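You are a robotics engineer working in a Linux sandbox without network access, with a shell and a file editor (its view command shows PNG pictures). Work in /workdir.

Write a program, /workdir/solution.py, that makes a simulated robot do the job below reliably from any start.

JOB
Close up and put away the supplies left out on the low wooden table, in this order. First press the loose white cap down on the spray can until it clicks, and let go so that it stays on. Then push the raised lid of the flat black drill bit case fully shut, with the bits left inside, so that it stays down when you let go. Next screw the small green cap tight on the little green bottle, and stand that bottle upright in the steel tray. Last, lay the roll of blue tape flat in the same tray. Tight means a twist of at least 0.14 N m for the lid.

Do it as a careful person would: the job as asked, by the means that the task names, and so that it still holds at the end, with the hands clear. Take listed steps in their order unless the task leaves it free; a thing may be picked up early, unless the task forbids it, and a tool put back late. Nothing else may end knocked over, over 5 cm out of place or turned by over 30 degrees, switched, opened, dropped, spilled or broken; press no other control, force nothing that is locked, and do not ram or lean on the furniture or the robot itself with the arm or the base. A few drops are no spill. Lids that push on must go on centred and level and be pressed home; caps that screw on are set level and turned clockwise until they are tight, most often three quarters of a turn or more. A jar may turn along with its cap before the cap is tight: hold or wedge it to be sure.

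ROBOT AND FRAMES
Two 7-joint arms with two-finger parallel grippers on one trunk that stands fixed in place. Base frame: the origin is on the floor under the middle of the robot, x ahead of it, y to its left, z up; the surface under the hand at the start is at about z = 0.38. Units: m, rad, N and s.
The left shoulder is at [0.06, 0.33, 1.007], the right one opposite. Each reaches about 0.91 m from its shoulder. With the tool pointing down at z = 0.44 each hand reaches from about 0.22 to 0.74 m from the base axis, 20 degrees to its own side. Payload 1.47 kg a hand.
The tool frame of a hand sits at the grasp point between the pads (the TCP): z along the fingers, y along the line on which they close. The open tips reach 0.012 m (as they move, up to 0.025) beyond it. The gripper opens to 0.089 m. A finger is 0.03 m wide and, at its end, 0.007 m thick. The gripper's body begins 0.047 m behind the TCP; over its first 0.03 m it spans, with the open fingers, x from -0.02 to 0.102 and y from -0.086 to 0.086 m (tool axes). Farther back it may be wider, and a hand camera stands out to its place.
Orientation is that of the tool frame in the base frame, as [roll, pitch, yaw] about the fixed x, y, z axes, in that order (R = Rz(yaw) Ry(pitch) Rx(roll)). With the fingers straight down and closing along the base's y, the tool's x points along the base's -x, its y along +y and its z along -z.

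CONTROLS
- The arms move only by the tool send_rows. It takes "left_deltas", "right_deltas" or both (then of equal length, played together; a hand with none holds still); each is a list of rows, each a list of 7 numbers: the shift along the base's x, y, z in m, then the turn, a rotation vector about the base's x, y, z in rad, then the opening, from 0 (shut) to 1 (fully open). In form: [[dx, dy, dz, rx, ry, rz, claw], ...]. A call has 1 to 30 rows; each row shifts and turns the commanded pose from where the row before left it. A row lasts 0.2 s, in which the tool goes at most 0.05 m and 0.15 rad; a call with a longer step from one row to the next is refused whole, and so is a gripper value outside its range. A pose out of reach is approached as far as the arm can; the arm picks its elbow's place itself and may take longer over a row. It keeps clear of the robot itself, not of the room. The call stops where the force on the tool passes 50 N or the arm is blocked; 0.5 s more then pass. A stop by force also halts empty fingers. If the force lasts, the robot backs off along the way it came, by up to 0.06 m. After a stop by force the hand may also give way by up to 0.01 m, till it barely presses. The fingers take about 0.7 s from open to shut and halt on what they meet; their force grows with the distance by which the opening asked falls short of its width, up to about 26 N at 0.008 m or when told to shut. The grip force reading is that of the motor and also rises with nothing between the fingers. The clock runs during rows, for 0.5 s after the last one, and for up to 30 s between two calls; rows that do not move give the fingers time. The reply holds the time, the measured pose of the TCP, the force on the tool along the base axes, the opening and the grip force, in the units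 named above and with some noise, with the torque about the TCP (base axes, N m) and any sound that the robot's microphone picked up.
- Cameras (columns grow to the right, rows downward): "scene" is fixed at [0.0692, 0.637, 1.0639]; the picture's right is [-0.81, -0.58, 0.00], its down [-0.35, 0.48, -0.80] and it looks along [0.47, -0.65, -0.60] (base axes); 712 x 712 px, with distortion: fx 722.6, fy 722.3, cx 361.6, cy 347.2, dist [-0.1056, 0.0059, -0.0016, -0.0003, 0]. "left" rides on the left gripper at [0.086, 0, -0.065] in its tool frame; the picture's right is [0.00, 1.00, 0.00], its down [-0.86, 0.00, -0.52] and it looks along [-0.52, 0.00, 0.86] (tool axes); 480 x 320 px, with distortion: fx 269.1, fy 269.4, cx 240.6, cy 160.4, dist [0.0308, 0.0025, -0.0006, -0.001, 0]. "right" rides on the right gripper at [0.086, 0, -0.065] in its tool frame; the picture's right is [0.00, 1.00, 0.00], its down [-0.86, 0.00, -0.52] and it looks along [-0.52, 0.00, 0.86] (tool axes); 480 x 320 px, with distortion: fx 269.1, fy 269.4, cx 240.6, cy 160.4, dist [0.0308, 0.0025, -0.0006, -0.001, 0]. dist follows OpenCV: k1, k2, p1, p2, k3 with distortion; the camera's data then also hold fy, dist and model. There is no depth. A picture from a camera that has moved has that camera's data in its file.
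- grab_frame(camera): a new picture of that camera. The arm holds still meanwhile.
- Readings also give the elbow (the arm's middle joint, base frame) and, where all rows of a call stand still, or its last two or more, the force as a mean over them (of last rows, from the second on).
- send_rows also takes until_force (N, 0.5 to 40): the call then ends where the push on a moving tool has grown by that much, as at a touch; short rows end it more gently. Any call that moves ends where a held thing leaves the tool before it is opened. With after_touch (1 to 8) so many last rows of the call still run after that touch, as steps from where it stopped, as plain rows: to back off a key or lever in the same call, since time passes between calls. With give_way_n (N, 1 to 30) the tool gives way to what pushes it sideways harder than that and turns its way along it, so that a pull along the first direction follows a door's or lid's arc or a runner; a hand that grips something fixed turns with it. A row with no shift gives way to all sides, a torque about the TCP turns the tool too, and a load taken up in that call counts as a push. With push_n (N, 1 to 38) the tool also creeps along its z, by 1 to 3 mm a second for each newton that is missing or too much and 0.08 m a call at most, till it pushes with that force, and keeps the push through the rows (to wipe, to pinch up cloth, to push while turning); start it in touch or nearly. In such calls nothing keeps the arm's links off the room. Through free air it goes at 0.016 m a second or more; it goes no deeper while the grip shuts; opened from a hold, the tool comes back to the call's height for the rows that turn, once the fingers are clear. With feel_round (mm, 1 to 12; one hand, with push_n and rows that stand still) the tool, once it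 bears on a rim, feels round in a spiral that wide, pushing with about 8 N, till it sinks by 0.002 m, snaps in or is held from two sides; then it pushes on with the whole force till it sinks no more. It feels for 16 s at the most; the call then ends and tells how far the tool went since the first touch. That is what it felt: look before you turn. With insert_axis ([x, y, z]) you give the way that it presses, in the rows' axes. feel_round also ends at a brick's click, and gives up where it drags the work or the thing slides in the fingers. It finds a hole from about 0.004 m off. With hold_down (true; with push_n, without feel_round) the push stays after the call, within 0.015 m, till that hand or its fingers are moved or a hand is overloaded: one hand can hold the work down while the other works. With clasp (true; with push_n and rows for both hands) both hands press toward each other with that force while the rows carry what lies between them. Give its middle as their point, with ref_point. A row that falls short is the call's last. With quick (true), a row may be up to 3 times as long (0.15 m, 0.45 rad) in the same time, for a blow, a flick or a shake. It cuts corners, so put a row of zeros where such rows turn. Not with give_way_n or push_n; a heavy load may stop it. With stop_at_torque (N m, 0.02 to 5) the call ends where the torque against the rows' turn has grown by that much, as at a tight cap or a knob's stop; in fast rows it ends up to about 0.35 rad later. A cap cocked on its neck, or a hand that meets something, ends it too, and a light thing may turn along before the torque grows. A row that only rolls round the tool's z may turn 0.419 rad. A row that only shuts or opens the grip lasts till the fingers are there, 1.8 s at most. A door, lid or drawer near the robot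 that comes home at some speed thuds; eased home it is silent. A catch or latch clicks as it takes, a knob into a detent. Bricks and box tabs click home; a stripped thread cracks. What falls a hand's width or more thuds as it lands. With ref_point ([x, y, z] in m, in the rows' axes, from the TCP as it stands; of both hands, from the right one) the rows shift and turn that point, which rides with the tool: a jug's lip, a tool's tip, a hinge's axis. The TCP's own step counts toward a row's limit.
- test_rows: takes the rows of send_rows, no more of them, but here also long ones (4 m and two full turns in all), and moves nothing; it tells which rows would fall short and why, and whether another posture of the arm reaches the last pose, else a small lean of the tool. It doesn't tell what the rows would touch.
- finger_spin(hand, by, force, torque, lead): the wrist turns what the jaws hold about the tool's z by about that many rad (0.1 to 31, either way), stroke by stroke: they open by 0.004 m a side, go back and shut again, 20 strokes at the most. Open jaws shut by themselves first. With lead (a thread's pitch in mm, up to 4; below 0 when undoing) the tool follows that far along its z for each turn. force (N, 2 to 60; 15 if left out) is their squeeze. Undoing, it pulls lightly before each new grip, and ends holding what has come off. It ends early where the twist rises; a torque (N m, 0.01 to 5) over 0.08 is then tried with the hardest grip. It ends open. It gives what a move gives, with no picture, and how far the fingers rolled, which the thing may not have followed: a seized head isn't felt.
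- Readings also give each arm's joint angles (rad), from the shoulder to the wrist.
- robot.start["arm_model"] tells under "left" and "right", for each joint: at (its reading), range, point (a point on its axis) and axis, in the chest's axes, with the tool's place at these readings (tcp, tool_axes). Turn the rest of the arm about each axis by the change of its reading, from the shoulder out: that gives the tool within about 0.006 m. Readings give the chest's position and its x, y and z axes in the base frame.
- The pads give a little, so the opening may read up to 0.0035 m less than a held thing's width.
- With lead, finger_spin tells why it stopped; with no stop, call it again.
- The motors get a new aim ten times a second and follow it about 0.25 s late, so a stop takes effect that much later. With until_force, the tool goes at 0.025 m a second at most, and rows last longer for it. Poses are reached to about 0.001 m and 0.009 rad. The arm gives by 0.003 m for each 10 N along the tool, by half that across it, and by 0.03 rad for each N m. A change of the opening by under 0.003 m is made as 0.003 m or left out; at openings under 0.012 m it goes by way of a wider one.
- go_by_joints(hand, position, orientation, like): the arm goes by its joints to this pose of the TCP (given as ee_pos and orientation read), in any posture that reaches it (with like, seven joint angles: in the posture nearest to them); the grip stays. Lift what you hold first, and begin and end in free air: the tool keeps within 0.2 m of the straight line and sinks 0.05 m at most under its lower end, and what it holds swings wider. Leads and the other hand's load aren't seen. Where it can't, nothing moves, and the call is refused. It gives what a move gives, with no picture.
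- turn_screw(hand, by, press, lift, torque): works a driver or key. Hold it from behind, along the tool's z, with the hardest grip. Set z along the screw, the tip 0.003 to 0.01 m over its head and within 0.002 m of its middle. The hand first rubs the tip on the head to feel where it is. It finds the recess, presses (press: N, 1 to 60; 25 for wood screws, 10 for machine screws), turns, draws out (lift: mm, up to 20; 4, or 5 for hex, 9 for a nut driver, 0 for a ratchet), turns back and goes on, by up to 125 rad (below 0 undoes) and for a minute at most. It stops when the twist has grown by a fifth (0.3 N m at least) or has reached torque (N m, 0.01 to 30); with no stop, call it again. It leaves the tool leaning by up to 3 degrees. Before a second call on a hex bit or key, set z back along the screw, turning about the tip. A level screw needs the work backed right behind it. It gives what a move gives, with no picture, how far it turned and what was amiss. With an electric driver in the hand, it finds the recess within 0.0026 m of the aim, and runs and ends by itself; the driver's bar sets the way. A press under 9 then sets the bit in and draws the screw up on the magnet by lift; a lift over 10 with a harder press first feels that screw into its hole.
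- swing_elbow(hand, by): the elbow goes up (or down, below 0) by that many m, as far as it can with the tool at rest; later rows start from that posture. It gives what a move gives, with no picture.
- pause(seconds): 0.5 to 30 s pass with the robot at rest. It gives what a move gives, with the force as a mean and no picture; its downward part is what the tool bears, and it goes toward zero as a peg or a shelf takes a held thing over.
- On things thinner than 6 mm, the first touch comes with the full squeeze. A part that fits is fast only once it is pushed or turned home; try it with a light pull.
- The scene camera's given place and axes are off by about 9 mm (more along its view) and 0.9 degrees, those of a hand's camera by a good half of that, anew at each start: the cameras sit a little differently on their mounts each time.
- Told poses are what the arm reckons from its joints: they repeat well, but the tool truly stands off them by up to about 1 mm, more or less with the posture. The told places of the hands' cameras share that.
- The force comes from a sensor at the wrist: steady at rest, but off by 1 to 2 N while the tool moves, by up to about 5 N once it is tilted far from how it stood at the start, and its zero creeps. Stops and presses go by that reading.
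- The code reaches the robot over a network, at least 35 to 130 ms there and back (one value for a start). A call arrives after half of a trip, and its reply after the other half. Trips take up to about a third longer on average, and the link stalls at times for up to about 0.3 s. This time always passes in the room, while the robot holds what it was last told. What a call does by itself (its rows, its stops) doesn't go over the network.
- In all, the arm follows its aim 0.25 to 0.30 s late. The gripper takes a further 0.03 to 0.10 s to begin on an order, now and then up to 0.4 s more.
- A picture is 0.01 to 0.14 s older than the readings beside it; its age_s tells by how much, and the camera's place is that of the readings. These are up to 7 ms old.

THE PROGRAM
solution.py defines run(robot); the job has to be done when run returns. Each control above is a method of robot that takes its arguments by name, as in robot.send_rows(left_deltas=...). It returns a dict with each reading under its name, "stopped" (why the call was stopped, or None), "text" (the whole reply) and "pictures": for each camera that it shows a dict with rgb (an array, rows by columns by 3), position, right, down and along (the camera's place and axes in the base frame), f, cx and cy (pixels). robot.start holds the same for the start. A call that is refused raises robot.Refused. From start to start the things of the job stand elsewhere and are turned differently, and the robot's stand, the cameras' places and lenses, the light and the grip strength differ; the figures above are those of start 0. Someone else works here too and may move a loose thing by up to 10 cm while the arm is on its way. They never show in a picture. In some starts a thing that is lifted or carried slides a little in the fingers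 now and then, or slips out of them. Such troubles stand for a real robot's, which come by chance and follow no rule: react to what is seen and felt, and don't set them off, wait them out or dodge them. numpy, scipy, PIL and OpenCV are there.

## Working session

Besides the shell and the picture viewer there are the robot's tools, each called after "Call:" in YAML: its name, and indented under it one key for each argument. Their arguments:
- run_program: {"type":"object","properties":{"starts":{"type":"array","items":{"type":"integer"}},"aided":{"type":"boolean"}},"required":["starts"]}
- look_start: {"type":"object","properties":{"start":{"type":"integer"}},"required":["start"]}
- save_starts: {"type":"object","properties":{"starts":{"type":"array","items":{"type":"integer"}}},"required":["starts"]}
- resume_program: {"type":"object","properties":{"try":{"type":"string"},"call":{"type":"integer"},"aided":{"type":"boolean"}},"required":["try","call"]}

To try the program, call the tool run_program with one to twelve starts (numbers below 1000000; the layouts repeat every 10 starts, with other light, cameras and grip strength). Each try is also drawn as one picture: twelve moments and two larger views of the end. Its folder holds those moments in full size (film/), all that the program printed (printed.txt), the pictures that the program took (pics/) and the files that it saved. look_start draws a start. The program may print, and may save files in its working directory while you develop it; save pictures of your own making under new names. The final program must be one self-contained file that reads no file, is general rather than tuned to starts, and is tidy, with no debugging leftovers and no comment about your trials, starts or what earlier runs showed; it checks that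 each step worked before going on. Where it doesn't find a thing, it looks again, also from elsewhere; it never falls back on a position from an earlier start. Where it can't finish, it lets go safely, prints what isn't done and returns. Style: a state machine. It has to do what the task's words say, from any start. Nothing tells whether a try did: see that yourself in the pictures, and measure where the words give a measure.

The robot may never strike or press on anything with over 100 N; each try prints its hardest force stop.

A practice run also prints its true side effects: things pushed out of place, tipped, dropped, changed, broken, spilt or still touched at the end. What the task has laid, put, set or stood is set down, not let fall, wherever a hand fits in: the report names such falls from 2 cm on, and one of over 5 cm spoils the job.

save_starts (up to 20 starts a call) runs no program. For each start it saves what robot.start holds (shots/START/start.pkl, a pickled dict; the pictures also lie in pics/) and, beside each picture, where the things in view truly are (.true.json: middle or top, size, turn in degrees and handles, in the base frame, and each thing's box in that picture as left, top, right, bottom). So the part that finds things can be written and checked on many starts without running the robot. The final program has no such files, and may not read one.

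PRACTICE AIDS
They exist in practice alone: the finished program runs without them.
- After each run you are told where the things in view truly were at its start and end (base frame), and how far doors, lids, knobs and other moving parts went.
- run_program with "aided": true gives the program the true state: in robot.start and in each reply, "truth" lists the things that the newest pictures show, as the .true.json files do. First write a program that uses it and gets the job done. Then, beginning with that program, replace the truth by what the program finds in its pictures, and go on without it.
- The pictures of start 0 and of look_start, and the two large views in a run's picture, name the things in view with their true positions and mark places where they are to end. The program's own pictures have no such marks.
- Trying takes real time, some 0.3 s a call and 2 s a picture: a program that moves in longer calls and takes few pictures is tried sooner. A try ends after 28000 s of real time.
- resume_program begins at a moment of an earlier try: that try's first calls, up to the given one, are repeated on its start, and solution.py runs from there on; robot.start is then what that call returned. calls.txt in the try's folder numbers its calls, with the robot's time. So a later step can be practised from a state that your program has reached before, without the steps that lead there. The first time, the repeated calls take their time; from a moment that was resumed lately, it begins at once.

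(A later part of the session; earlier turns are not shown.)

View /workdir/pics/m0.png

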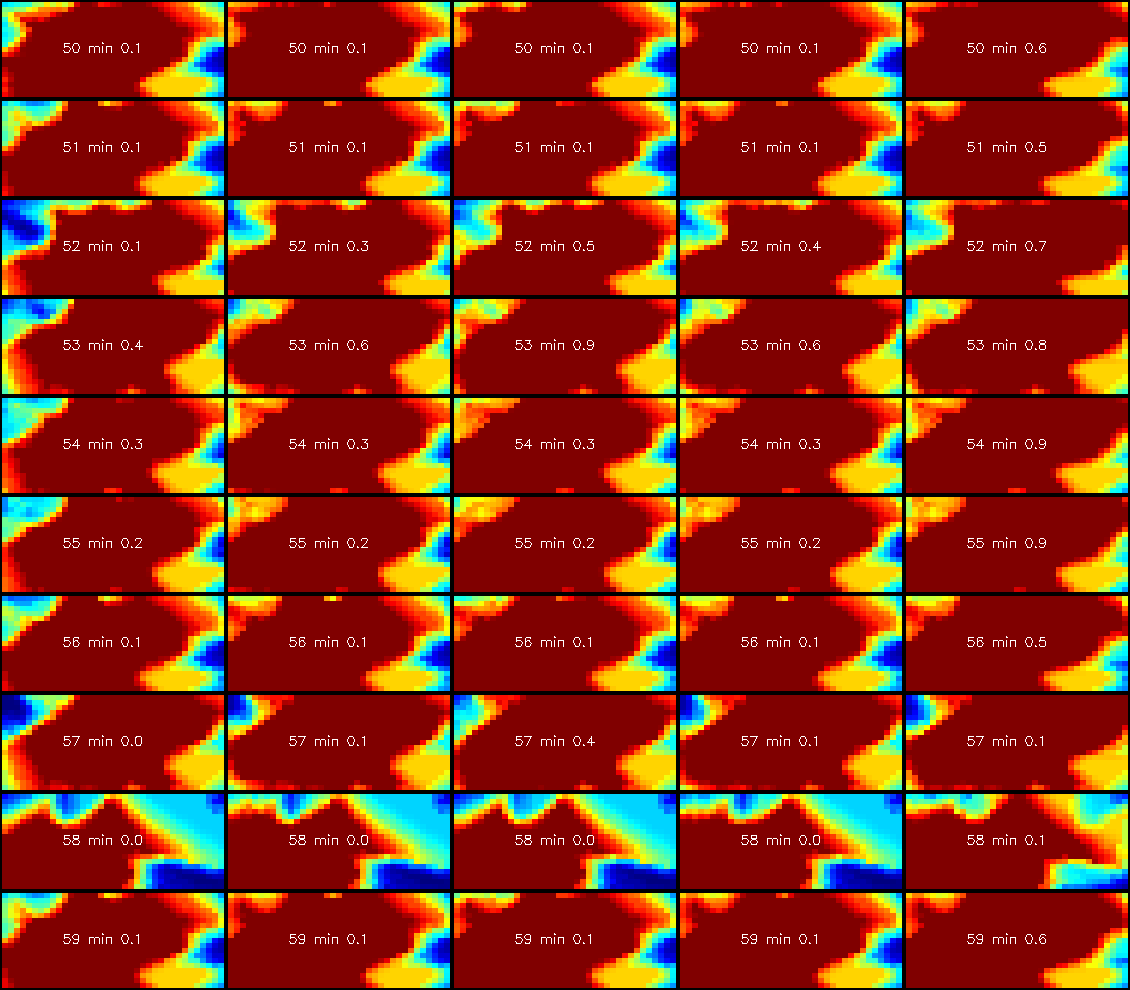

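```bash
cd /workdir/dev; wc -l parts/*; cat parts/a_head.py; cat parts/d_job.py
```

```text
   92 parts/a_head.py
  146 parts/b_camera.py
  178 parts/b_shapes.py
   57 parts/b_truth.py
  180 parts/b_vision.py
  441 parts/c_motion.py
  713 parts/d_job.py
   27 parts/z_dev.py
 1834 total
"""Closes up the supplies on the low table and puts them away, as a state machine.

A hand's pose is [x, y, z, yaw, tilt]: yaw is the heading that points away from the hand's
camera, and tilt swings the fingers from straight down toward that heading. The fingers
always close along a level line, so a thing that is held stays upright at any yaw.
"""
import collections
import enum
import itertools
from dataclasses import dataclass, field, replace

import cv2
import numpy as np
from scipy.spatial.transform import Rotation

TABLE, TABLE_DEPTH, WALL_GAP = 0.38, 0.43, 0.01
UP = np.array([0.0, 0.0, 1.0])
FULL = 0.0888
SHOULDER = {'left': np.array([0.06, 0.33, 1.007]), 'right': np.array([0.06, -0.33, 1.007])}
OUTWARD = {'left': 1.0, 'right': -1.0}

CAN, WHITE_CAP, CASE = 'spray can', 'white cap', 'drill bit case'
BOTTLE, GREEN_CAP, TAPE, TRAY = 'bottle', 'green cap', 'tape', 'tray'
RADIUS = {CAN: 0.033, WHITE_CAP: 0.033, BOTTLE: 0.022, GREEN_CAP: 0.014, TAPE: 0.031}
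HEIGHT = {CAN: 0.179, WHITE_CAP: 0.051, BOTTLE: 0.128, GREEN_CAP: 0.016, TAPE: 0.019}
CAP_SEAT = {CAN: 0.147, BOTTLE: 0.118}
NECK, COLLAR = 0.011, 0.1105
# The height on a thing's axis at which the pads take it, and how far past the TCP that point lies.
GRASP = {WHITE_CAP: (0.038, 0.0), BOTTLE: (0.12, 0.018), GREEN_CAP: (0.0105, 0.018), TAPE: (0.011, 0.014)}
CASE_SIZE = (0.028, 0.06, 0.02)
TRAY_FLOOR, TRAY_RIM = (0.071, 0.046, 0.004), (0.08, 0.055, 0.025)


class Setback(Exception):
    """A step did not work out; the job goes on from a fresh look."""


@dataclass
class Thing:
    """Where a thing is: the middle of its foot, its turn, and the way its own top points."""
    name: str
    at: np.ndarray
    yaw: float = 0.0
    axis: np.ndarray = field(default_factory=UP.copy)
    lid: float = 0.0
    closed: bool = False
    squeeze: float = 1.0


def unit(v):
    return v / (np.linalg.norm(v, axis=-1, keepdims=True) + 1e-12)


def wrap(angle):
    return (angle + np.pi) % (2 * np.pi) - np.pi


def heading(yaw):
    return np.stack([np.cos(yaw), np.sin(yaw), np.zeros_like(yaw)], -1)


def turned(yaw):
    return Rotation.from_euler('z', yaw).as_matrix()


def apart(a, b):
    return np.linalg.norm(np.asarray(a)[..., :2] - np.asarray(b)[..., :2], axis=-1)


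def grid(*values):
    return np.array(list(itertools.product(*values)), float)


def pose_of(point, yaw, tilt):
    yaw, tilt, _ = np.broadcast_arrays(yaw, tilt, np.asarray(point)[..., 0])
    return np.concatenate([np.broadcast_to(point, yaw.shape + (3,)), yaw[..., None], tilt[..., None]], -1)


def moved(pose, shift=(0, 0, 0), up=0.0, yaw=0.0, tilt=0.0):
    return pose + pose_of(np.asarray(shift) + up * UP, yaw, tilt)


def tool_axes(pose):
    ahead, tilt = heading(pose[..., 3]), pose[..., 4, None]
    x = -np.cos(tilt) * ahead - np.sin(tilt) * UP
    z = np.sin(tilt) * ahead - np.cos(tilt) * UP
    return np.stack([x, np.cross(z, x), z], -1)


def tip_length(width):
    """How far the fingertips reach past the TCP at this opening."""
    return np.sqrt(0.055 ** 2 - (width / 2 - 0.0089) ** 2) - 0.030


# ---------------------------------------------------------------- the job

TRAVEL = 0.64
TILTS = (0.0, 0.15, 0.3, 0.45, 0.6)
STROKE = 0.4
TIGHT = 0.22
ELBOW_UP, ELBOW_OUT = 0.2, 1.0


def yaws_of(side):
    return OUTWARD[side] * np.arange(-1.5, 5.4, 0.15)


def descent(poses, *heights):
    """Paths that come down on the poses from these heights above them."""
    return np.stack([moved(poses, up=height) for height in heights], -2)


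def hold_path(spot, yaw, tilt):
    """How a slanted hand comes down behind the bottle and in round its body."""
    grip = pose_of(spot + 0.068 * UP, yaw, tilt)
    grip = moved(grip, -0.012 * tool_axes(grip)[..., 2])
    back = -heading(grip[..., 3])
    return np.stack([moved(grip, 0.03 * back, 0.19, -0.6, -0.35), moved(grip, 0.03 * back, 0.14, 0.0, -0.25),
                     moved(grip, 0.03 * back, 0.08, 0.0, -0.15), moved(grip, 0.025 * back, 0.01), grip], -2)


def screw_path(spot, yaw):
    """How the other hand, facing the one that holds, comes down on the neck and makes a stroke."""
    seated = grasp_of(GREEN_CAP, 0.0).pose_at(spot + CAP_SEAT[BOTTLE] * UP, yaw + np.pi)
    return np.stack([moved(seated, up=0.05, yaw=STROKE), moved(seated, yaw=STROKE), seated,
                     moved(seated, yaw=-STROKE)], -2)


def aside_of(hold):
    """Where the screwing hand swings its elbow out of the way of the arm that holds, and back."""
    return pose_of(np.array([0.52, hold[-1, 1] + 0.2, TRAVEL + 0.01]), hold[-1, 3] + np.pi, 0.0)


class State(enum.Enum):
    SURVEY = enum.auto()
    FETCH_WHITE_CAP = enum.auto()
    FIT_WHITE_CAP = enum.auto()
    PRESS_WHITE_CAP = enum.auto()
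    SHUT_CASE = enum.auto()
    STAGE_BOTTLE = enum.auto()
    HOLD_BOTTLE = enum.auto()
    FETCH_GREEN_CAP = enum.auto()
    SEAT_GREEN_CAP = enum.auto()
    TIGHTEN = enum.auto()
    STOW_BOTTLE = enum.auto()
    STOW_TAPE = enum.auto()
    CHECK = enum.auto()
    RECOVER = enum.auto()
    GIVE_UP = enum.auto()
    END = enum.auto()


class Job:
    def __init__(self, robot):
        self.link = Link(robot)
        self.left, self.right = Arm(self.link, 'left'), Arm(self.link, 'right')
        self.arms = (self.left, self.right)
        self.room = Room()
        self.room.parking = {arm.side: arm.home for arm in self.arms}
        self.things = self.room.things
        self.sight = Sight(robot, self.room)
        self.hold = None
        self.awkward = []
        self.clicked = self.tight = False
        self.screwed = 0.0
        self.setbacks = 0

    def run(self):
        state = State.SURVEY
        while state is not State.END:
            print(state.name.lower().replace('_', ' '))
            try:
                state = getattr(self, state.name.lower())()
            except Setback as setback:
                print(f'  setback: {setback}')
                self.setbacks += 1
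                state = State.RECOVER if self.setbacks <= 5 else State.GIVE_UP

    def open_steps(self):
        """The steps that are not done, in their order, each with the state that begins it."""
        def stowed(name):
            return name in self.things and TRAY in self.things and self.room.in_tray(name)

        def closed(name):
            return name in self.things and self.things[name].closed

        steps = [(closed(CAN), State.FETCH_WHITE_CAP, 'the white cap is not on the can'),
                 (self.clicked, State.PRESS_WHITE_CAP, 'the white cap is not pressed home'),
                 (closed(CASE), State.SHUT_CASE, 'the drill bit case is not shut'),
                 (closed(BOTTLE) and self.tight, State.STAGE_BOTTLE, 'the green cap is not tight on the bottle'),
                 (stowed(BOTTLE), State.STOW_BOTTLE, 'the bottle does not stand in the tray'),
                 (stowed(TAPE), State.STOW_TAPE, 'the tape does not lie in the tray')]
        return [(state, words) for done, state, words in steps if not done]

    def next_step(self):
        return next((state for state, _ in self.open_steps()), State.CHECK)

    # -------------------------------------------------- getting there

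    def other(self, arm):
        return self.right if arm is self.left else self.left

    def routes(self, arm, goal):
        """Clear ways to a pose, two at each height, the shortest first. Loads go low; empty hands go over everything."""
        start = arm.aim
        near = apart(start, goal) < 0.04 and abs(start[3] - goal[3]) < 0.4
        lowest = min(start[2], goal[2]) if arm.load or near else min(start[2], TRAVEL) if self.hold is not None else TRAVEL
        vias = [None, *grid(np.arange(0.34, 0.6, 0.06), np.arange(-0.36, 0.37, 0.06))]
        ways = []
        for height, via in itertools.product(np.arange(lowest, max(lowest, 0.72) + 0.01, 0.03), vias):
            way = [moved(pose, up=max(0.0, height - pose[2])) for pose in (start, goal)]
            if via is not None:
                share = apart(start, via) / (apart(start, via) + apart(via, goal) + 1e-9)
                way.insert(1, np.concatenate([via, (way[0] + share * (way[1] - way[0]))[2:]]))
            ways.append((sum(apart(a, b) for a, b in zip(way, way[1:])) + 3 * height + 0.03 * len(way), height, way + [goal]))
        found = collections.Counter()
        for _, height, way in sorted(ways, key=lambda item: item[0]):
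            poses = sampled([start] + way)
            if found[height] < 4 and np.isfinite(reach_cost(arm.side, poses[len(poses) // 10:])).all():
                gaps = self.room.gaps(arm.side, poses, arm.span, load=arm.load)
                gaps = np.column_stack([gaps, arm.gap_to(self.other(arm), poses)])
                needed = np.minimum(0.025, np.minimum(gaps[0], gaps[-1]) - 0.002)
                if (gaps.min(0) > needed).all() and gaps[-1, -1] > 0:
                    found[height] += 1
                    if found[height] in (1, 4):
                        yield way

    def can_return(self, arm, path):
        """Whether an arm can follow a path, clear of the other arm, and get back to its parking place unwound."""
        back = [moved(path[-1], up=max(0.0, TRAVEL - path[-1][2])), self.room.parking[arm.side]]
        if self.hold is not None:
            back = []
        trail, links = arm.trail(arm.joints, [arm.aim, *path, *back], self.room)
        if trail is None or abs(trail[-1, 4]) > 0.6 and self.hold is None:
            return False
        other = self.other(arm)
        gaps = link_gap(links, other.chain.links(other.joints))
        return gaps.min() > min(0.02, gaps[0] - 0.005)

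    def travel(self, arm, path, suits=None):
        """Goes to the first pose of a path if the arm can also follow the rest. Returns whether it did."""
        for way in filter(suits, self.routes(arm, path[0])):
            whole = [*way, *path[1:]]
            if self.can_return(arm, whole) and self.link.fits({arm.side: arm.trial_rows(whole)}):
                arm.go(*way)
                return True
        return False

    def parking(self, arm):
        poses = raised(arm.side, 0.39, OUTWARD[arm.side] * np.arange(-0.1, 0.46, 0.02))
        roomy = self.room.gaps(arm.side, poses, FULL)[:, 1:].min(-1) > 0.06
        return poses[roomy & (OUTWARD[arm.side] * (poses[:, 1] - arm.home[1]) < 0.11)][-1]

    def park(self, arm):
        goal = self.room.parking[arm.side]
        if np.abs(arm.pose - goal).max() > 0.05 and not self.travel(arm, [goal]):
            arm.go(moved(arm.aim, up=max(0.0, 0.7 - arm.pose[2]), tilt=-arm.aim[4]))
            if not self.travel(arm, [goal]):
                raise Setback(f'the {arm.side} hand finds no way back')

    def make_way(self, arm):
        other = self.other(arm)
        if not other.load and not (self.hold is not None and other is self.right):
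            self.park(other)

    def travel_to_best(self, options, what):
        """Of the options (cost, arm, path), goes to the start of the best that the arm can follow."""
        failed = []
        for cost, arm, path in sorted((o for o in options if np.isfinite(o[0])), key=lambda o: o[0]):
            if any(arm is other and np.abs((path - tried) * [10, 10, 10, 1, 3]).max() < 0.4 for other, tried in failed):
                continue
            self.make_way(arm)
            print('    try', what, arm.side, 'cost %.2f' % cost, path[-1])  #DEV
            if self.travel(arm, path):
                return arm, path
            failed.append((arm, path))
            if len(failed) == 10:
                break
        raise Setback(f'no clear way to the {what}')

    def options(self, arm, paths, width, skip=(), extra=0.0, load=None):
        """The paths as options (cost, arm, path), the best first."""
        cost = self.room.cost(arm.side, paths, width, skip, load) + extra
        cost += 0.12 * np.abs(paths[:, 0, 3] - arm.pose[3]) + np.abs(paths[:, -1, 4])
        return [(cost[i], arm, paths[i]) for i in np.argsort(cost)]

    def approach(self, name, plan):
        """Brings a hand over a thing and looks at it there, starting anew if it is not where it was."""
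        for _ in range(4):
            was = self.things[name]
            arm, path = self.travel_to_best(plan(), name)
            if not self.sight.find(name, [self.sight.look(arm)]):
                self.search(name, arm)
                continue
            now = self.things[name]
            if apart(was.at, now.at) < 0.008 and abs(wrap(was.yaw - now.yaw)) < 0.1:
                return arm, moved(path, now.at - was.at)
            print('    MOVED', name, was.at, now.at)  #DEV
        raise Setback(f'the {name} does not stay put')

    def overlook(self, arm, point, twist, tilt):
        """Looks down from high over a place, with the wrist turned by so much."""
        offsets = np.arange(-0.16, 0.17, 0.04)
        spots = grid(point[0] + offsets, point[1] + offsets, [0.74])
        poses = pose_of(spots, bearing(arm.side, spots) + OUTWARD[arm.side] * twist, tilt)[:, None]
        self.travel_to_best(self.options(arm, poses, FULL, extra=15 * apart(spots, point)), 'view of the table')
        return self.sight.look(arm)

    def look_round(self):
        """Looks at the whole table with both hands, each from three sides, and finds everything on it."""
        views, aside = [], 0.2 * (self.setbacks % 3)
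        for arm in self.arms:
            arm.go(pose_of(arm.home[:3], arm.aim[3] + bearing(arm.side, arm.home) - bearing(arm.side, arm.aim), 0.0))
            arm.straighten()
            views.append(self.sight.look(arm))
        self.sight.find_wall(views)
        self.room.parking = {arm.side: self.parking(arm) for arm in self.arms}
        for arm in self.arms:
            out = OUTWARD[arm.side]
            views.append(self.overlook(arm, (0.42 + out * 0.03, out * (0.08 + aside / 4)), 1.9 - aside, -0.3))
            views.append(self.overlook(arm, (0.52 + out * 0.03, out * (0.12 - aside / 4)), 3.6 - aside, -0.1))
            if self.travel(arm, [arm.home]):
                arm.straighten()
            self.park(arm)
        self.sight.survey(views)

    def search(self, name, arm):
        """Looks for a thing from higher up, from one side after another."""
        start, views = arm.aim, []
        for ahead, turn in ((0.0, 0.0), (0.09, 0.0), (0.03, 1.2), (0.03, -1.2), (-0.08, 0.0)):
            if self.travel(arm, [moved(start, ahead * heading(start[3]), up=0.72 - start[2], yaw=turn)]):
                views.append(self.sight.look(arm))
                if self.sight.find(name, views, anywhere=True):
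                    return
        raise Setback(f'the {name} is not to be seen')

    def close_in(self, arm, name, poses, force=3.5):
        """Feels its way through poses toward a thing. Returns whether the way was free and the thing stayed put."""
< truncated lines 349-492 >
...   def fit_white_cap(self):
        arm = next(arm for arm in self.arms if arm.load)
        self.put_on(arm, CAN, lambda: self.can_options(arm, arm.load), 0.04, lambda height: abs(height) < 0.009)
        self.clicked = self.press(arm, 17.0, 0.014)
        arm.grip(FULL)
        self.things[CAN].closed = True
        arm.go(moved(arm.aim, up=0.07))
        if not self.sight.find(CAN, [self.sight.look(arm)]) or not self.things[CAN].closed:
            self.clicked = False
            raise Setback('the white cap did not stay on the can')
        return self.next_step()

    def press(self, arm, force, depth):
        """Presses down by steps till it snaps or the force is reached, and eases off. Returns whether it snapped."""
        rest, start = arm.read('contact_force')[2], arm.aim[2]
        while not self.link.snapped and start - arm.aim[2] < depth and arm.read('contact_force')[2] - rest < force:
            arm.nudge(up=-0.002)
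        snapped = self.link.snapped
        arm.nudge(up=max(arm.pose[2] - arm.aim[2], 0.0), rows=2)
        return snapped

    def press_white_cap(self):
        top = CAP_SEAT[CAN] + HEIGHT[WHITE_CAP]

        def plan():
            options = []
            for arm, tilt in itertools.product(self.arms, TILTS):
                tips = pose_of(self.things[CAN].at + UP * (top + 0.015 * np.sin(tilt)), yaws_of(arm.side), tilt)
                tips = moved(tips, -tip_length(0.0) * tool_axes(tips)[..., 2] + 0.012 * np.sign(tilt) * heading(tips[:, 3]))
                options += self.options(arm, descent(tips, 0.05, 0.0), FULL, [CAN])
            return options

        arm, path = self.approach(CAN, plan)
        arm.grip(0.0)
        if arm.feel(moved(path[-1], up=-0.006)):
            snapped = self.press(arm, 30.0, 0.024)
            self.clicked = snapped or arm.pose[2] - path[-1, 2] < 0.0015
        arm.go(path[0])
        arm.grip(FULL)
        if not self.clicked:
            raise Setback('the white cap does not go home')
        return self.next_step()

    def shut_case(self):
        def plan():
            case, options = self.things[CASE], []
            back = heading(case.yaw)
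            angles = np.radians([90, 90, 90, 70, 50, 30, 15, 0])[:, None]
            lid = case.at + CASE_SIZE[0] * back + (CASE_SIZE[2] + 0.005) * UP
            lid = lid + 0.044 * (np.sin(angles) * UP - np.cos(angles) * back) + (0.012 + 0.004 * np.sin(angles)) * back
            lid[:2] += (0.018 - 0.056 * min(np.cos(case.lid), 0.0)) * back
            lid[0] += 0.06 * UP
            lid[-1] = lid[-2] * [1, 1, 0] + (TABLE + 0.0255) * UP
            for arm, tilt, aside in itertools.product(self.arms, TILTS[:4], (-0.035, 0.0, 0.035)):
                points = lid + aside * heading(case.yaw + np.pi / 2) + 0.015 * np.sin(tilt) * UP
                paths = pose_of(points[None], yaws_of(arm.side)[:, None], tilt)
                paths = moved(paths, -tip_length(0.0) * tool_axes(paths)[..., 2])
                askew = 0.5 * np.abs(np.sin(paths[:, 0, 3] - case.yaw)) + 15 * abs(aside)
                options += self.options(arm, paths, 0.0, [CASE], askew + self.room.cost(arm.side, paths[:, :1], FULL, [CASE]))
            return options

        arm, path = self.approach(CASE, plan)
        arm.grip(0.0)
        if arm.feel(path[1]):
            arm.go(path[0])
            raise Setback('something is in the way behind the lid')
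        arm.feel(*path[2:-1], force=8.0)
        if arm.feel(moved(path[-1], up=-0.006)):
            self.press(arm, 10.0, 0.012)
        height = arm.pose[2] - path[-1, 2]
        arm.go(moved(arm.aim, up=0.09))
        arm.grip(FULL)
        if not self.sight.find(CASE, [self.sight.look(arm)]) or not self.things[CASE].closed or height > 0.004:
            self.things[CASE].closed = False
            raise Setback('the lid of the case is not down')
        return self.next_step()

    def holds(self, spots, margin, worst=np.inf):
        """Yields spots, and paths to them, at which the right hand can hold the bottle while the left one screws."""
        rows = np.array([[*spot, bearing('right', spot) + off_line, tilt] for spot in spots
                         for off_line in np.arange(-0.9, -0.25, 0.075) for tilt in (0.87, 0.96)])
        spot, yaw, tilt = rows[:, :3], rows[:, 3], rows[:, 4]
        cost = 4 * np.abs(apart(spot, SHOULDER['right']) - 0.54) + np.abs(yaw - bearing('right', spot) + 0.5) + 4 * (0.96 - tilt)
        cost += self.room.cost('right', hold_path(spot, yaw, tilt), FULL, [BOTTLE])
        cost += self.room.cost('left', screw_path(spot, yaw), 0.04, [BOTTLE, GREEN_CAP, 'right'])
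        if GREEN_CAP in self.things:
            cost += 20 * np.clip(0.2 - apart(spot, self.things[GREEN_CAP].at), 0, None)
        cost += sum(10 * (apart(spot, other) < 0.03) for other in self.awkward)
        for i in np.argsort(cost)[:300]:
            if cost[i] >= worst:
                return
            hold = hold_path(spot[i], yaw[i], tilt[i])
            if self.room_to_screw(spot[i], hold, margin):
                print('    hold', rows[i], 'cost %.2f' % cost[i], 'rank', (cost < cost[i]).sum())  #DEV
                yield spot[i], hold

    def room_to_screw(self, spot, hold, margin, way=()):
        """Whether the right arm, having come by this way to hold the bottle, leaves the left one room to screw."""
        left, right = self.arms
        aside, strokes = aside_of(hold), screw_path(spot, hold[-1, 3])
        _, holder = right.trail(right.chain.straight(right.home), [right.home, *way, *hold], self.room, margin)
        joints, _ = left.trail(left.chain.straight(left.home), [left.home, aside], self.room)
        if holder is None or joints is None:
            return False
        joints = left.chain.swung(joints[-1], aside, ELBOW_OUT)
        _, screwer = left.trail(joints, [aside, moved(strokes[0], up=0.06), *strokes], self.room)
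        return screwer is not None and link_gap(screwer, holder[-1]).min() > 0.02 + margin / 15

    def spot_to_hold(self, spots, worst=np.inf):
        """The best of these spots at which the bottle can be held in more than one way, or None."""
        ways = collections.Counter()
        for spot, _ in self.holds(spots, 0.22, worst):
            ways[tuple(spot)] += 1
            if ways[tuple(spot)] == 2:
                return tuple(spot)
        return None

    def stage_bottle(self):
        """Brings bottle and cap to where the two hands can work on them."""
        if not self.things[BOTTLE].closed:
            paths = self.placings(self.left, grasp_of(GREEN_CAP, 0.0), self.things[GREEN_CAP].at, 0.07)
            if self.room.cost('left', paths, 0.05, [GREEN_CAP]).min() > 8:
                self.shift(GREEN_CAP, self.free_spots(GREEN_CAP, [0.45, 0.25]))
        if not self.room.in_tray(BOTTLE) and self.spot_to_hold([self.things[BOTTLE].at], 5.0):
            return State.HOLD_BOTTLE
        spots = self.room.spots(0.02)
        spot = self.spot_to_hold(spots[self.room.free_radius(spots, [BOTTLE]) > RADIUS[BOTTLE] + 0.015])
        if not spot:
            raise Setback('there is no room to hold the bottle')
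        self.shift(BOTTLE, np.array(spot))
        return State.HOLD_BOTTLE

    def hold_bottle(self):
        arm, bottle = self.right, self.things[BOTTLE]
        self.park(self.left)
        self.park(arm)
        arm.go(arm.home)
        arm.straighten()
        holds = list(itertools.islice(self.holds([bottle.at], 0.1), 5))
        self.awkward.append(bottle.at)
        for spot, path in holds:
            if self.travel(arm, [*path, *path[-2::-1]], lambda way: self.room_to_screw(spot, path, 0.08, way)):
                self.hold = path
                break
        else:
            raise Setback('the bottle cannot be held where it stands')
        for pose in self.hold[1:3]:
            arm.go(pose)
            if not self.sight.confirm(BOTTLE, self.sight.look(arm), 0.012):
                raise Setback('the bottle is not where it stood')
            self.things[BOTTLE] = bottle
        if arm.feel(*self.hold[3:], force=5.0):
            raise Setback('the holding hand met something')
        arm.settle(self.hold[-1])
        if abs(arm.grip(0.0) - 2 * RADIUS[BOTTLE]) > 0.005:
            raise Setback('the bottle is not between the fingers')
        self.awkward.pop()
        if not self.things[BOTTLE].closed:
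            return State.FETCH_GREEN_CAP
        self.elbow_out()
        return State.TIGHTEN

    def elbow_out(self):
        if not self.travel(self.left, [aside_of(self.hold)]):
            raise Setback('the screwing hand cannot get ready')
        self.left.swing(ELBOW_OUT)

    def let_bottle_go(self):
        left, right = self.arms
        if left.pose[2] < 0.7 and self.travel(left, [aside_of(self.hold)]):
            left.swing(ELBOW_UP)
        self.park(left)
        path, self.hold = self.hold, None
        right.grip(FULL)
        right.go(*[pose for pose in path[-2::-1] if pose[2] > right.pose[2]])
        self.park(right)
        if not left.load:
            left.go(left.home)
            left.straighten()

    def neck_options(self, *_):
        return [(0.0, self.left, screw_path(self.things[BOTTLE].at, self.hold[-1, 3]))]

    def fetch_green_cap(self):
        self.take(GREEN_CAP, lambda arm, load: [(0.0, arm, aside_of(self.hold)[None])], [self.left], [0.0])
        self.elbow_out()
        return State.SEAT_GREEN_CAP

    def seat_green_cap(self):
        def settle(height):
            if 0.004 < height < 0.014:
                arm.nudge(rows=2, push_n=8, feel_round=4)
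            return abs(arm.foot[2] - TABLE - CAP_SEAT[BOTTLE]) < 0.004

        arm = self.left
        self.put_on(arm, BOTTLE, self.neck_options, 0.02, settle)
        self.things[BOTTLE].at = np.append(arm.foot[:2], TABLE)
        self.things[BOTTLE].closed, self.screwed = True, 0.0
        arm.grip(0.04)
        return State.TIGHTEN

    def tighten(self):
        arm = self.left
        path = screw_path(self.things[BOTTLE].at, self.hold[-1, 3])
        if apart(arm.pose, path[0]) > 0.01:
            _, path = self.approach(BOTTLE, self.neck_options)
            arm.grip(0.04)
        start, twist = path[1], 0.0
        for _ in range(14):
            sunk = 0.0025 * min(self.screwed / 4.7, 1.0)
            arm.settle(moved(start, up=-0.0005 - sunk))
            rest = arm.read('torque')[2]
            if abs(arm.grip(0.0) - 2 * RADIUS[GREEN_CAP]) > 0.003:
                raise Setback('the green cap is not between the fingers')
            stopped = twist > 0.08 or arm.nudge(-0.0004, -2 * STROKE, 8, stop_at_torque=0.13)
            twist = arm.read('torque')[2] - rest
            while (stopped or twist > 0.08) and twist < TIGHT and start[3] - arm.pose[3] < 2 * STROKE + 0.1:
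                arm.nudge(yaw=-0.04)
                twist = arm.read('torque')[2] - rest
            self.screwed += start[3] - arm.pose[3]
            print('    screwed %.2f twist %.2f holder %.2f' % (self.screwed, twist, self.right.read('torque')[2]))  #DEV
            arm.grip(0.04)
            if twist >= TIGHT:
                break
        else:
            raise Setback('the green cap does not get tight')
        if self.screwed < 2.5:
            raise Setback('the green cap is cocked')
        self.tight = True
        arm.go(moved(arm.aim, up=0.07))
        self.let_bottle_go()
        return self.next_step()

    def tray_points(self, name):
        """Places on the tray's floor for a thing, clear of the walls and of what lies there."""
        tray = self.things[TRAY]
        x, y = np.subtract(TRAY_FLOOR[:2], RADIUS[name] + 0.005)
        local = grid([-x, -x + 0.006, x - 0.006, x], np.linspace(-y, y, 5), [TRAY_FLOOR[2]])
        return tray.at + local @ turned(tray.yaw).T

    def tray_options(self, arm, load, points, extra):
        paths = self.placings(arm, load, points, 0.04)
        return self.options(arm, paths, load.width + 0.007, (), np.repeat(extra, len(paths) // len(points)), load)

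    def room_for_tape(self, point):
        """What it would cost to lay the tape in the tray with the bottle standing on this point."""
        bottle = self.things.get(BOTTLE)
        self.things[BOTTLE] = Thing(BOTTLE, point, closed=True)
        points = self.tray_points(TAPE)
        points = points[apart(points, point) > 0.06]
        cost = min(self.tray_options(arm, grasp_of(TAPE, 0.0), points, np.zeros(len(points)))[0][0] for arm in self.arms)
        self.things.pop(BOTTLE)
        if bottle:
            self.things[BOTTLE] = bottle
        return min(cost, 50.0)

    def stow(self, name):
        def choices():
            points = self.tray_points(name)
            if name == TAPE:
                extra = np.zeros(len(points))
            else:
                points = points[[1, 2, 3, -4, -3, -2]]
                extra = np.array([self.room_for_tape(point) for point in points])
            return points, extra + sum(30 * np.exp(-apart(points, point) / 0.008) for point in blocked)

        blocked = []
        places = choices()
        arm = self.take(name, lambda arm, load: self.tray_options(arm, load, *places))
        for _ in range(3):
            _, path = self.approach(TRAY, lambda: self.tray_options(arm, arm.load, *choices()))
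            if self.set_down(arm, path, 0.007, TRAY):
                view = self.sight.look(arm)
                self.sight.find(TRAY, [view])
                if not self.sight.find(name, [view]) or not self.room.in_tray(name):
                    raise Setback(f'the {name} is not in the tray')
                return self.next_step()
            blocked.append(arm.foot)
        raise Setback(f'the {name} does not come down on the floor of the tray')

    def stow_bottle(self):
        return self.stow(BOTTLE)

    def stow_tape(self):
        return self.stow(TAPE)

    def check(self):
        for arm in self.arms:
            self.park(arm)
        self.look_round()
        if self.open_steps():
            raise Setback(self.open_steps()[0][1])
        print('the job is done')
        return State.END

    def free_hands(self):
        for arm in self.arms:
            if not arm.load and not (arm is self.right and self.hold is not None):
                arm.grip(max(arm.width, arm.read('opening') + 0.012))
        if self.hold is not None:
            self.let_bottle_go()
        for arm in self.arms:
            if arm.load:
                self.set_on_table(arm, self.free_spots(arm.load.name, [max(arm.pose[0], 0.42), arm.pose[1]]))
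        for arm in self.arms:
            self.park(arm)
            arm.grip(FULL)

    def recover(self):
        self.free_hands()
        return State.SURVEY

    def give_up(self):
        try:
            self.free_hands()
        except Setback as setback:
            print(f'  setback: {setback}')
        for _, words in self.open_steps():
            print(f'not done: {words}')
        return State.END


def run(robot):
    Job(robot).run()
```

```bash
cd /workdir/dev; cat parts/b_vision.py
```

```text
# ---------------------------------------------------------------- sight

# What a fit has to score where the thing was last seen. Elsewhere it needs STRANGE more;
# a thing that has been missed though it stayed put is hard to make out, and needs FAINT less.
LEAST_SCORE = {TRAY: 0.42, CAN: 0.27, BOTTLE: 0.36, CASE: 0.44, TAPE: 0.48, GREEN_CAP: 0.42, WHITE_CAP: 0.3}
STRANGE, FAINT = 0.07, 0.1
BODY_OF = {WHITE_CAP: CAN, GREEN_CAP: BOTTLE}
LID_ANGLES = (0.0, 0.25, 0.6, 1.0, 1.4, 1.75, 2.05)
SLIDING = np.diag([0.01, 0.01, 0, 0, 0, 0.1])[[0, 1, 5]]


def states_of(thing):
    """The thing open and closed, as far as it can be either."""
    if thing.name == CASE:
        return [replace(thing, lid=lid, closed=lid == 0) for lid in LID_ANGLES]
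    return [replace(thing, closed=closed) for closed in ((False, True) if thing.name in CAP_SEAT else (False,))]


def held_as_seen(view, pivot, resting):
    """The load of a view as it truly lies, or None.

    While it rests on the table its height is known. Once it is lifted it slides up or down
    between the pads far more easily than forth or back, and only the bottle is long enough to swing.
    """
    held, matcher = view.load, Matcher([view], [], held=True)
    ahead, across, _ = turned(held.yaw).T
    long = held.name == BOTTLE
    spread = [0.002, 0.002, 0.0] if resting else [0.0015 if long else 0.0002, 0.0005, 0.004]
    freedom = np.vstack([np.pad(np.diag(spread) @ [ahead, across, UP], ((0, 0), (0, 3))),
                         0.02 * (long and not resting) * np.append(np.cross(across, held.at - pivot), across)])
    slides = grid(np.arange(-0.008, 0.0081, 0.002), [0.0] if resting else np.arange(-0.02, 0.0141, 0.002)) @ [ahead, UP]

    def doubt(slide):
        return (10 if long or resting else 30) * np.abs(slide @ ahead) + 2 * np.abs(slide @ UP)

    likely = np.argsort(doubt(slides) - matcher.scores(held, slides, COARSE, 80))[:5]
    fits = [matcher.refined(replace(held, at=held.at + slide), freedom) for slide in [0.0, *slides[likely]]]
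    best = max(fits, key=lambda fit: matcher.score(fit) - doubt(fit.at - held.at))
    best.score = matcher.score(best)  #DEV
    return best if matcher.score(best) > 0.2 else None


class Sight:
    """Takes pictures with the hands' cameras and keeps what the room knows up to date."""

    def __init__(self, robot, room):
        self.robot, self.room, self.things = robot, room, room.things
        self.mounts = {side: np.zeros(6) for side in SHOULDER}
        self.missed, self.faint = set(), set()

    def look(self, arm, resting=False):
        """A new view from this hand. If it holds something, that is measured again too."""
        reply = self.robot.grab_frame(camera=arm.side)
        fingers = finger_corners(arm.pose[:3], arm.axes, arm.read('opening'))
        view = View(reply['pictures'][arm.side], self.mounts[arm.side], fingers, arm.load and arm.load.held(arm))
        record(self, arm, reply)  #DEV
        if arm.load:
            self.inspect_load(arm, view, resting)
        return view

    def find_wall(self, views):
        self.room.wall = self.room.wall or wall_line(views)
        if not self.room.wall:
            raise Setback('the back edge of the table is not to be seen')

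    def places(self, middle, reach, step):
        """Points of the table top round a middle."""
        offsets = np.arange(-(reach // step), reach // step + 1) * step
        places = grid(middle[0] + offsets, middle[1] + offsets, [TABLE])
        depth = self.room.wall[1] - places @ heading(self.room.wall[0])
        return places[(apart(places, middle) < reach) & (depth > 0) & (depth < TABLE_DEPTH + 0.02) & (places[:, 0] > 0.18)]

    def locate(self, name, views, middle, reach, was=None):
        """The best fit of a thing within reach of a place, and by how much it scores over the least.

        With `was`, the thing is taken to be turned much like that.
        """
        matcher = Matcher(views, [thing for thing in self.things.values() if thing.name not in (name, TRAY)])
        distance = min(view.eye[2] for view in views) - TABLE - HEIGHT.get(name, 0) / 2
        step = (0.017 if name in (CASE, TRAY) else 0.014) * max(distance, 0.08)
        yaws = {TRAY: np.arange(20) * np.pi / 20, CASE: np.arange(24) * np.pi / 12}.get(name, [0.0])
        if was and len(yaws) > 1:
            yaws = was.yaw + np.array([-0.1, 0.0, 0.1])
        states = states_of(Thing(name, np.zeros(3)))[::5 if name == CASE else 1]
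        places = self.places(middle, reach, step)
        if name != TRAY and TRAY in self.things:
            places = places[self.room.free_radius(places, [name, TRAY]) > 0]
            places[:, 2] += TRAY_FLOOR[2] * self.room.over_tray(places)
        guesses = matcher.guesses([replace(state, yaw=yaw) for state in states for yaw in yaws], places, step, 3 if was else 6)
        guesses += [was] if was else []
        if not guesses:
            return None, -1.0
        freedom = SLIDING[:3 if len(yaws) > 1 else 2]
        best = max((matcher.refined(guess, freedom) for guess in guesses), key=matcher.score)
        fits = [matcher.refined(state, freedom) for state in states_of(best)]
        best = max(fits, key=matcher.evidence)
        report(self, views, best, [matcher.score(best)] + [matcher.evidence(fit) / (abs(matcher.evidence(best)) + 1) for fit in fits if len(fits) > 1], reach)  #DEV
        return best, matcher.score(best) - LEAST_SCORE[name] + (FAINT * (name in self.faint) if was else -STRANGE)

    def note(self, thing):
        """Keeps where a thing is. The tray, alike either way round, keeps the nearer turn; a cap lying about is not on."""
        if thing.name == TRAY and TRAY in self.things:
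            thing.yaw = self.things[TRAY].yaw + wrap(2 * (thing.yaw - self.things[TRAY].yaw)) / 2
        self.things[thing.name] = thing
        for cap, body in BODY_OF.items():
            if cap in self.things and body in self.things:
                self.things[body].closed = False

    def accept(self, name, thing, margin):
        """Keeps a new fit of a known thing if it is good enough. Returns whether it was."""
        if margin < 0:
            self.missed.add(name)
            return False
        if name in self.missed and apart(thing.at, self.things[name].at) < 0.004:
            self.faint.add(name)
        self.missed.discard(name)
        self.note(thing)
        return True

    def confirm(self, name, view, within=0.006):
        """Whether a thing is still where it was, give or take a little; its place is made more exact."""
        was = self.things[name]
        thing, margin = self.locate(name, [view], was.at, within + 0.002, was)
        return apart(thing.at, was.at) < within and self.accept(name, replace(was, at=thing.at, yaw=thing.yaw), margin)

    def find(self, name, views, anywhere=False):
        """Looks for a thing where it was and then all round there. Returns whether it was found."""
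        was = self.things[name]
        fits = [self.locate(name, views, was.at, 0.012, was)]
        if anywhere or fits[0][1] < STRANGE + FAINT * (name in self.faint):
            fits.append(self.locate(name, views, was.at, 0.15))
        return self.accept(name, *max(fits, key=lambda fit: fit[1]))

    def survey(self, views):
        """Finds everything on the table anew. A cap that is nowhere else has to be seen on its can or bottle."""
        first = not self.room.footprints
        if first:
            calibrate(views, self.room.wall)
            self.room.wall = wall_line(views) or self.room.wall
        for name in set(self.things) - {TRAY}:
            del self.things[name]
        missing = []
        for name in LEAST_SCORE:
            body = self.things.get(BODY_OF.get(name))
            thing, margin = self.locate(name, views, (0.45, 0.0), 0.65)
            if margin > (0.15 if body and body.closed else 0.0):
                self.note(thing)
            elif not (body and body.closed):
                missing.append(name)
        if missing:
            raise Setback(f'the {missing[0]} is not to be seen')
        if first:
            self.room.footprints = [thing.at for thing in self.things.values()]
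            self.room.bolts = self.bolts(views)

    def bolts(self, views):
        """Places along a long wall of the tray, in its own frame, where small parts break up the straight edges."""
        tray, along = self.things[TRAY], np.arange(-0.058, 0.0581, 0.002)
        local = np.array([[grid(along, [side * y], [0.012]) for y in (0.042, 0.024)] for side in (-1, 1)])
        rough, seen = 0.0, 1e-6
        for view in views:
            pixels = view.project(tray.at + local @ turned(tray.yaw).T)
            grey, clear = sample(view.tints, pixels)[..., 0], sample(view.clear, pixels).min(-1, keepdims=True)
            rough, seen = rough + clear * np.tanh(np.abs(np.gradient(grey, axis=-1)) / 0.1), seen + clear
        excess = cv2.blur(-np.diff(rough / seen, axis=1)[:, 0], (7, 1))
        side = np.clip(excess, 0, None).sum(1).argmax()
        print('    bolts', np.clip(excess, 0, None).sum(1), excess.max(1))  #DEV
        return list(local[side, 0, ::5][excess[side, ::5] > max(0.35 * excess.max(), 0.1)] * [1, 1, 0])

    def inspect_load(self, arm, view, resting):
        """Measures how the load lies in the hand."""
        held = held_as_seen(view, arm.pose[:3], resting)
        report_load(self, arm, view, held)  #DEV
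        if held:
            arm.load.foot = (held.at - arm.pose[:3]) @ arm.axes
            if abs((held.axis - view.load.axis) @ heading(held.yaw)) > 0.035:
                arm.load.level = arm.pose[4] + np.arcsin(held.axis @ heading(held.yaw))
            view.load = held
```

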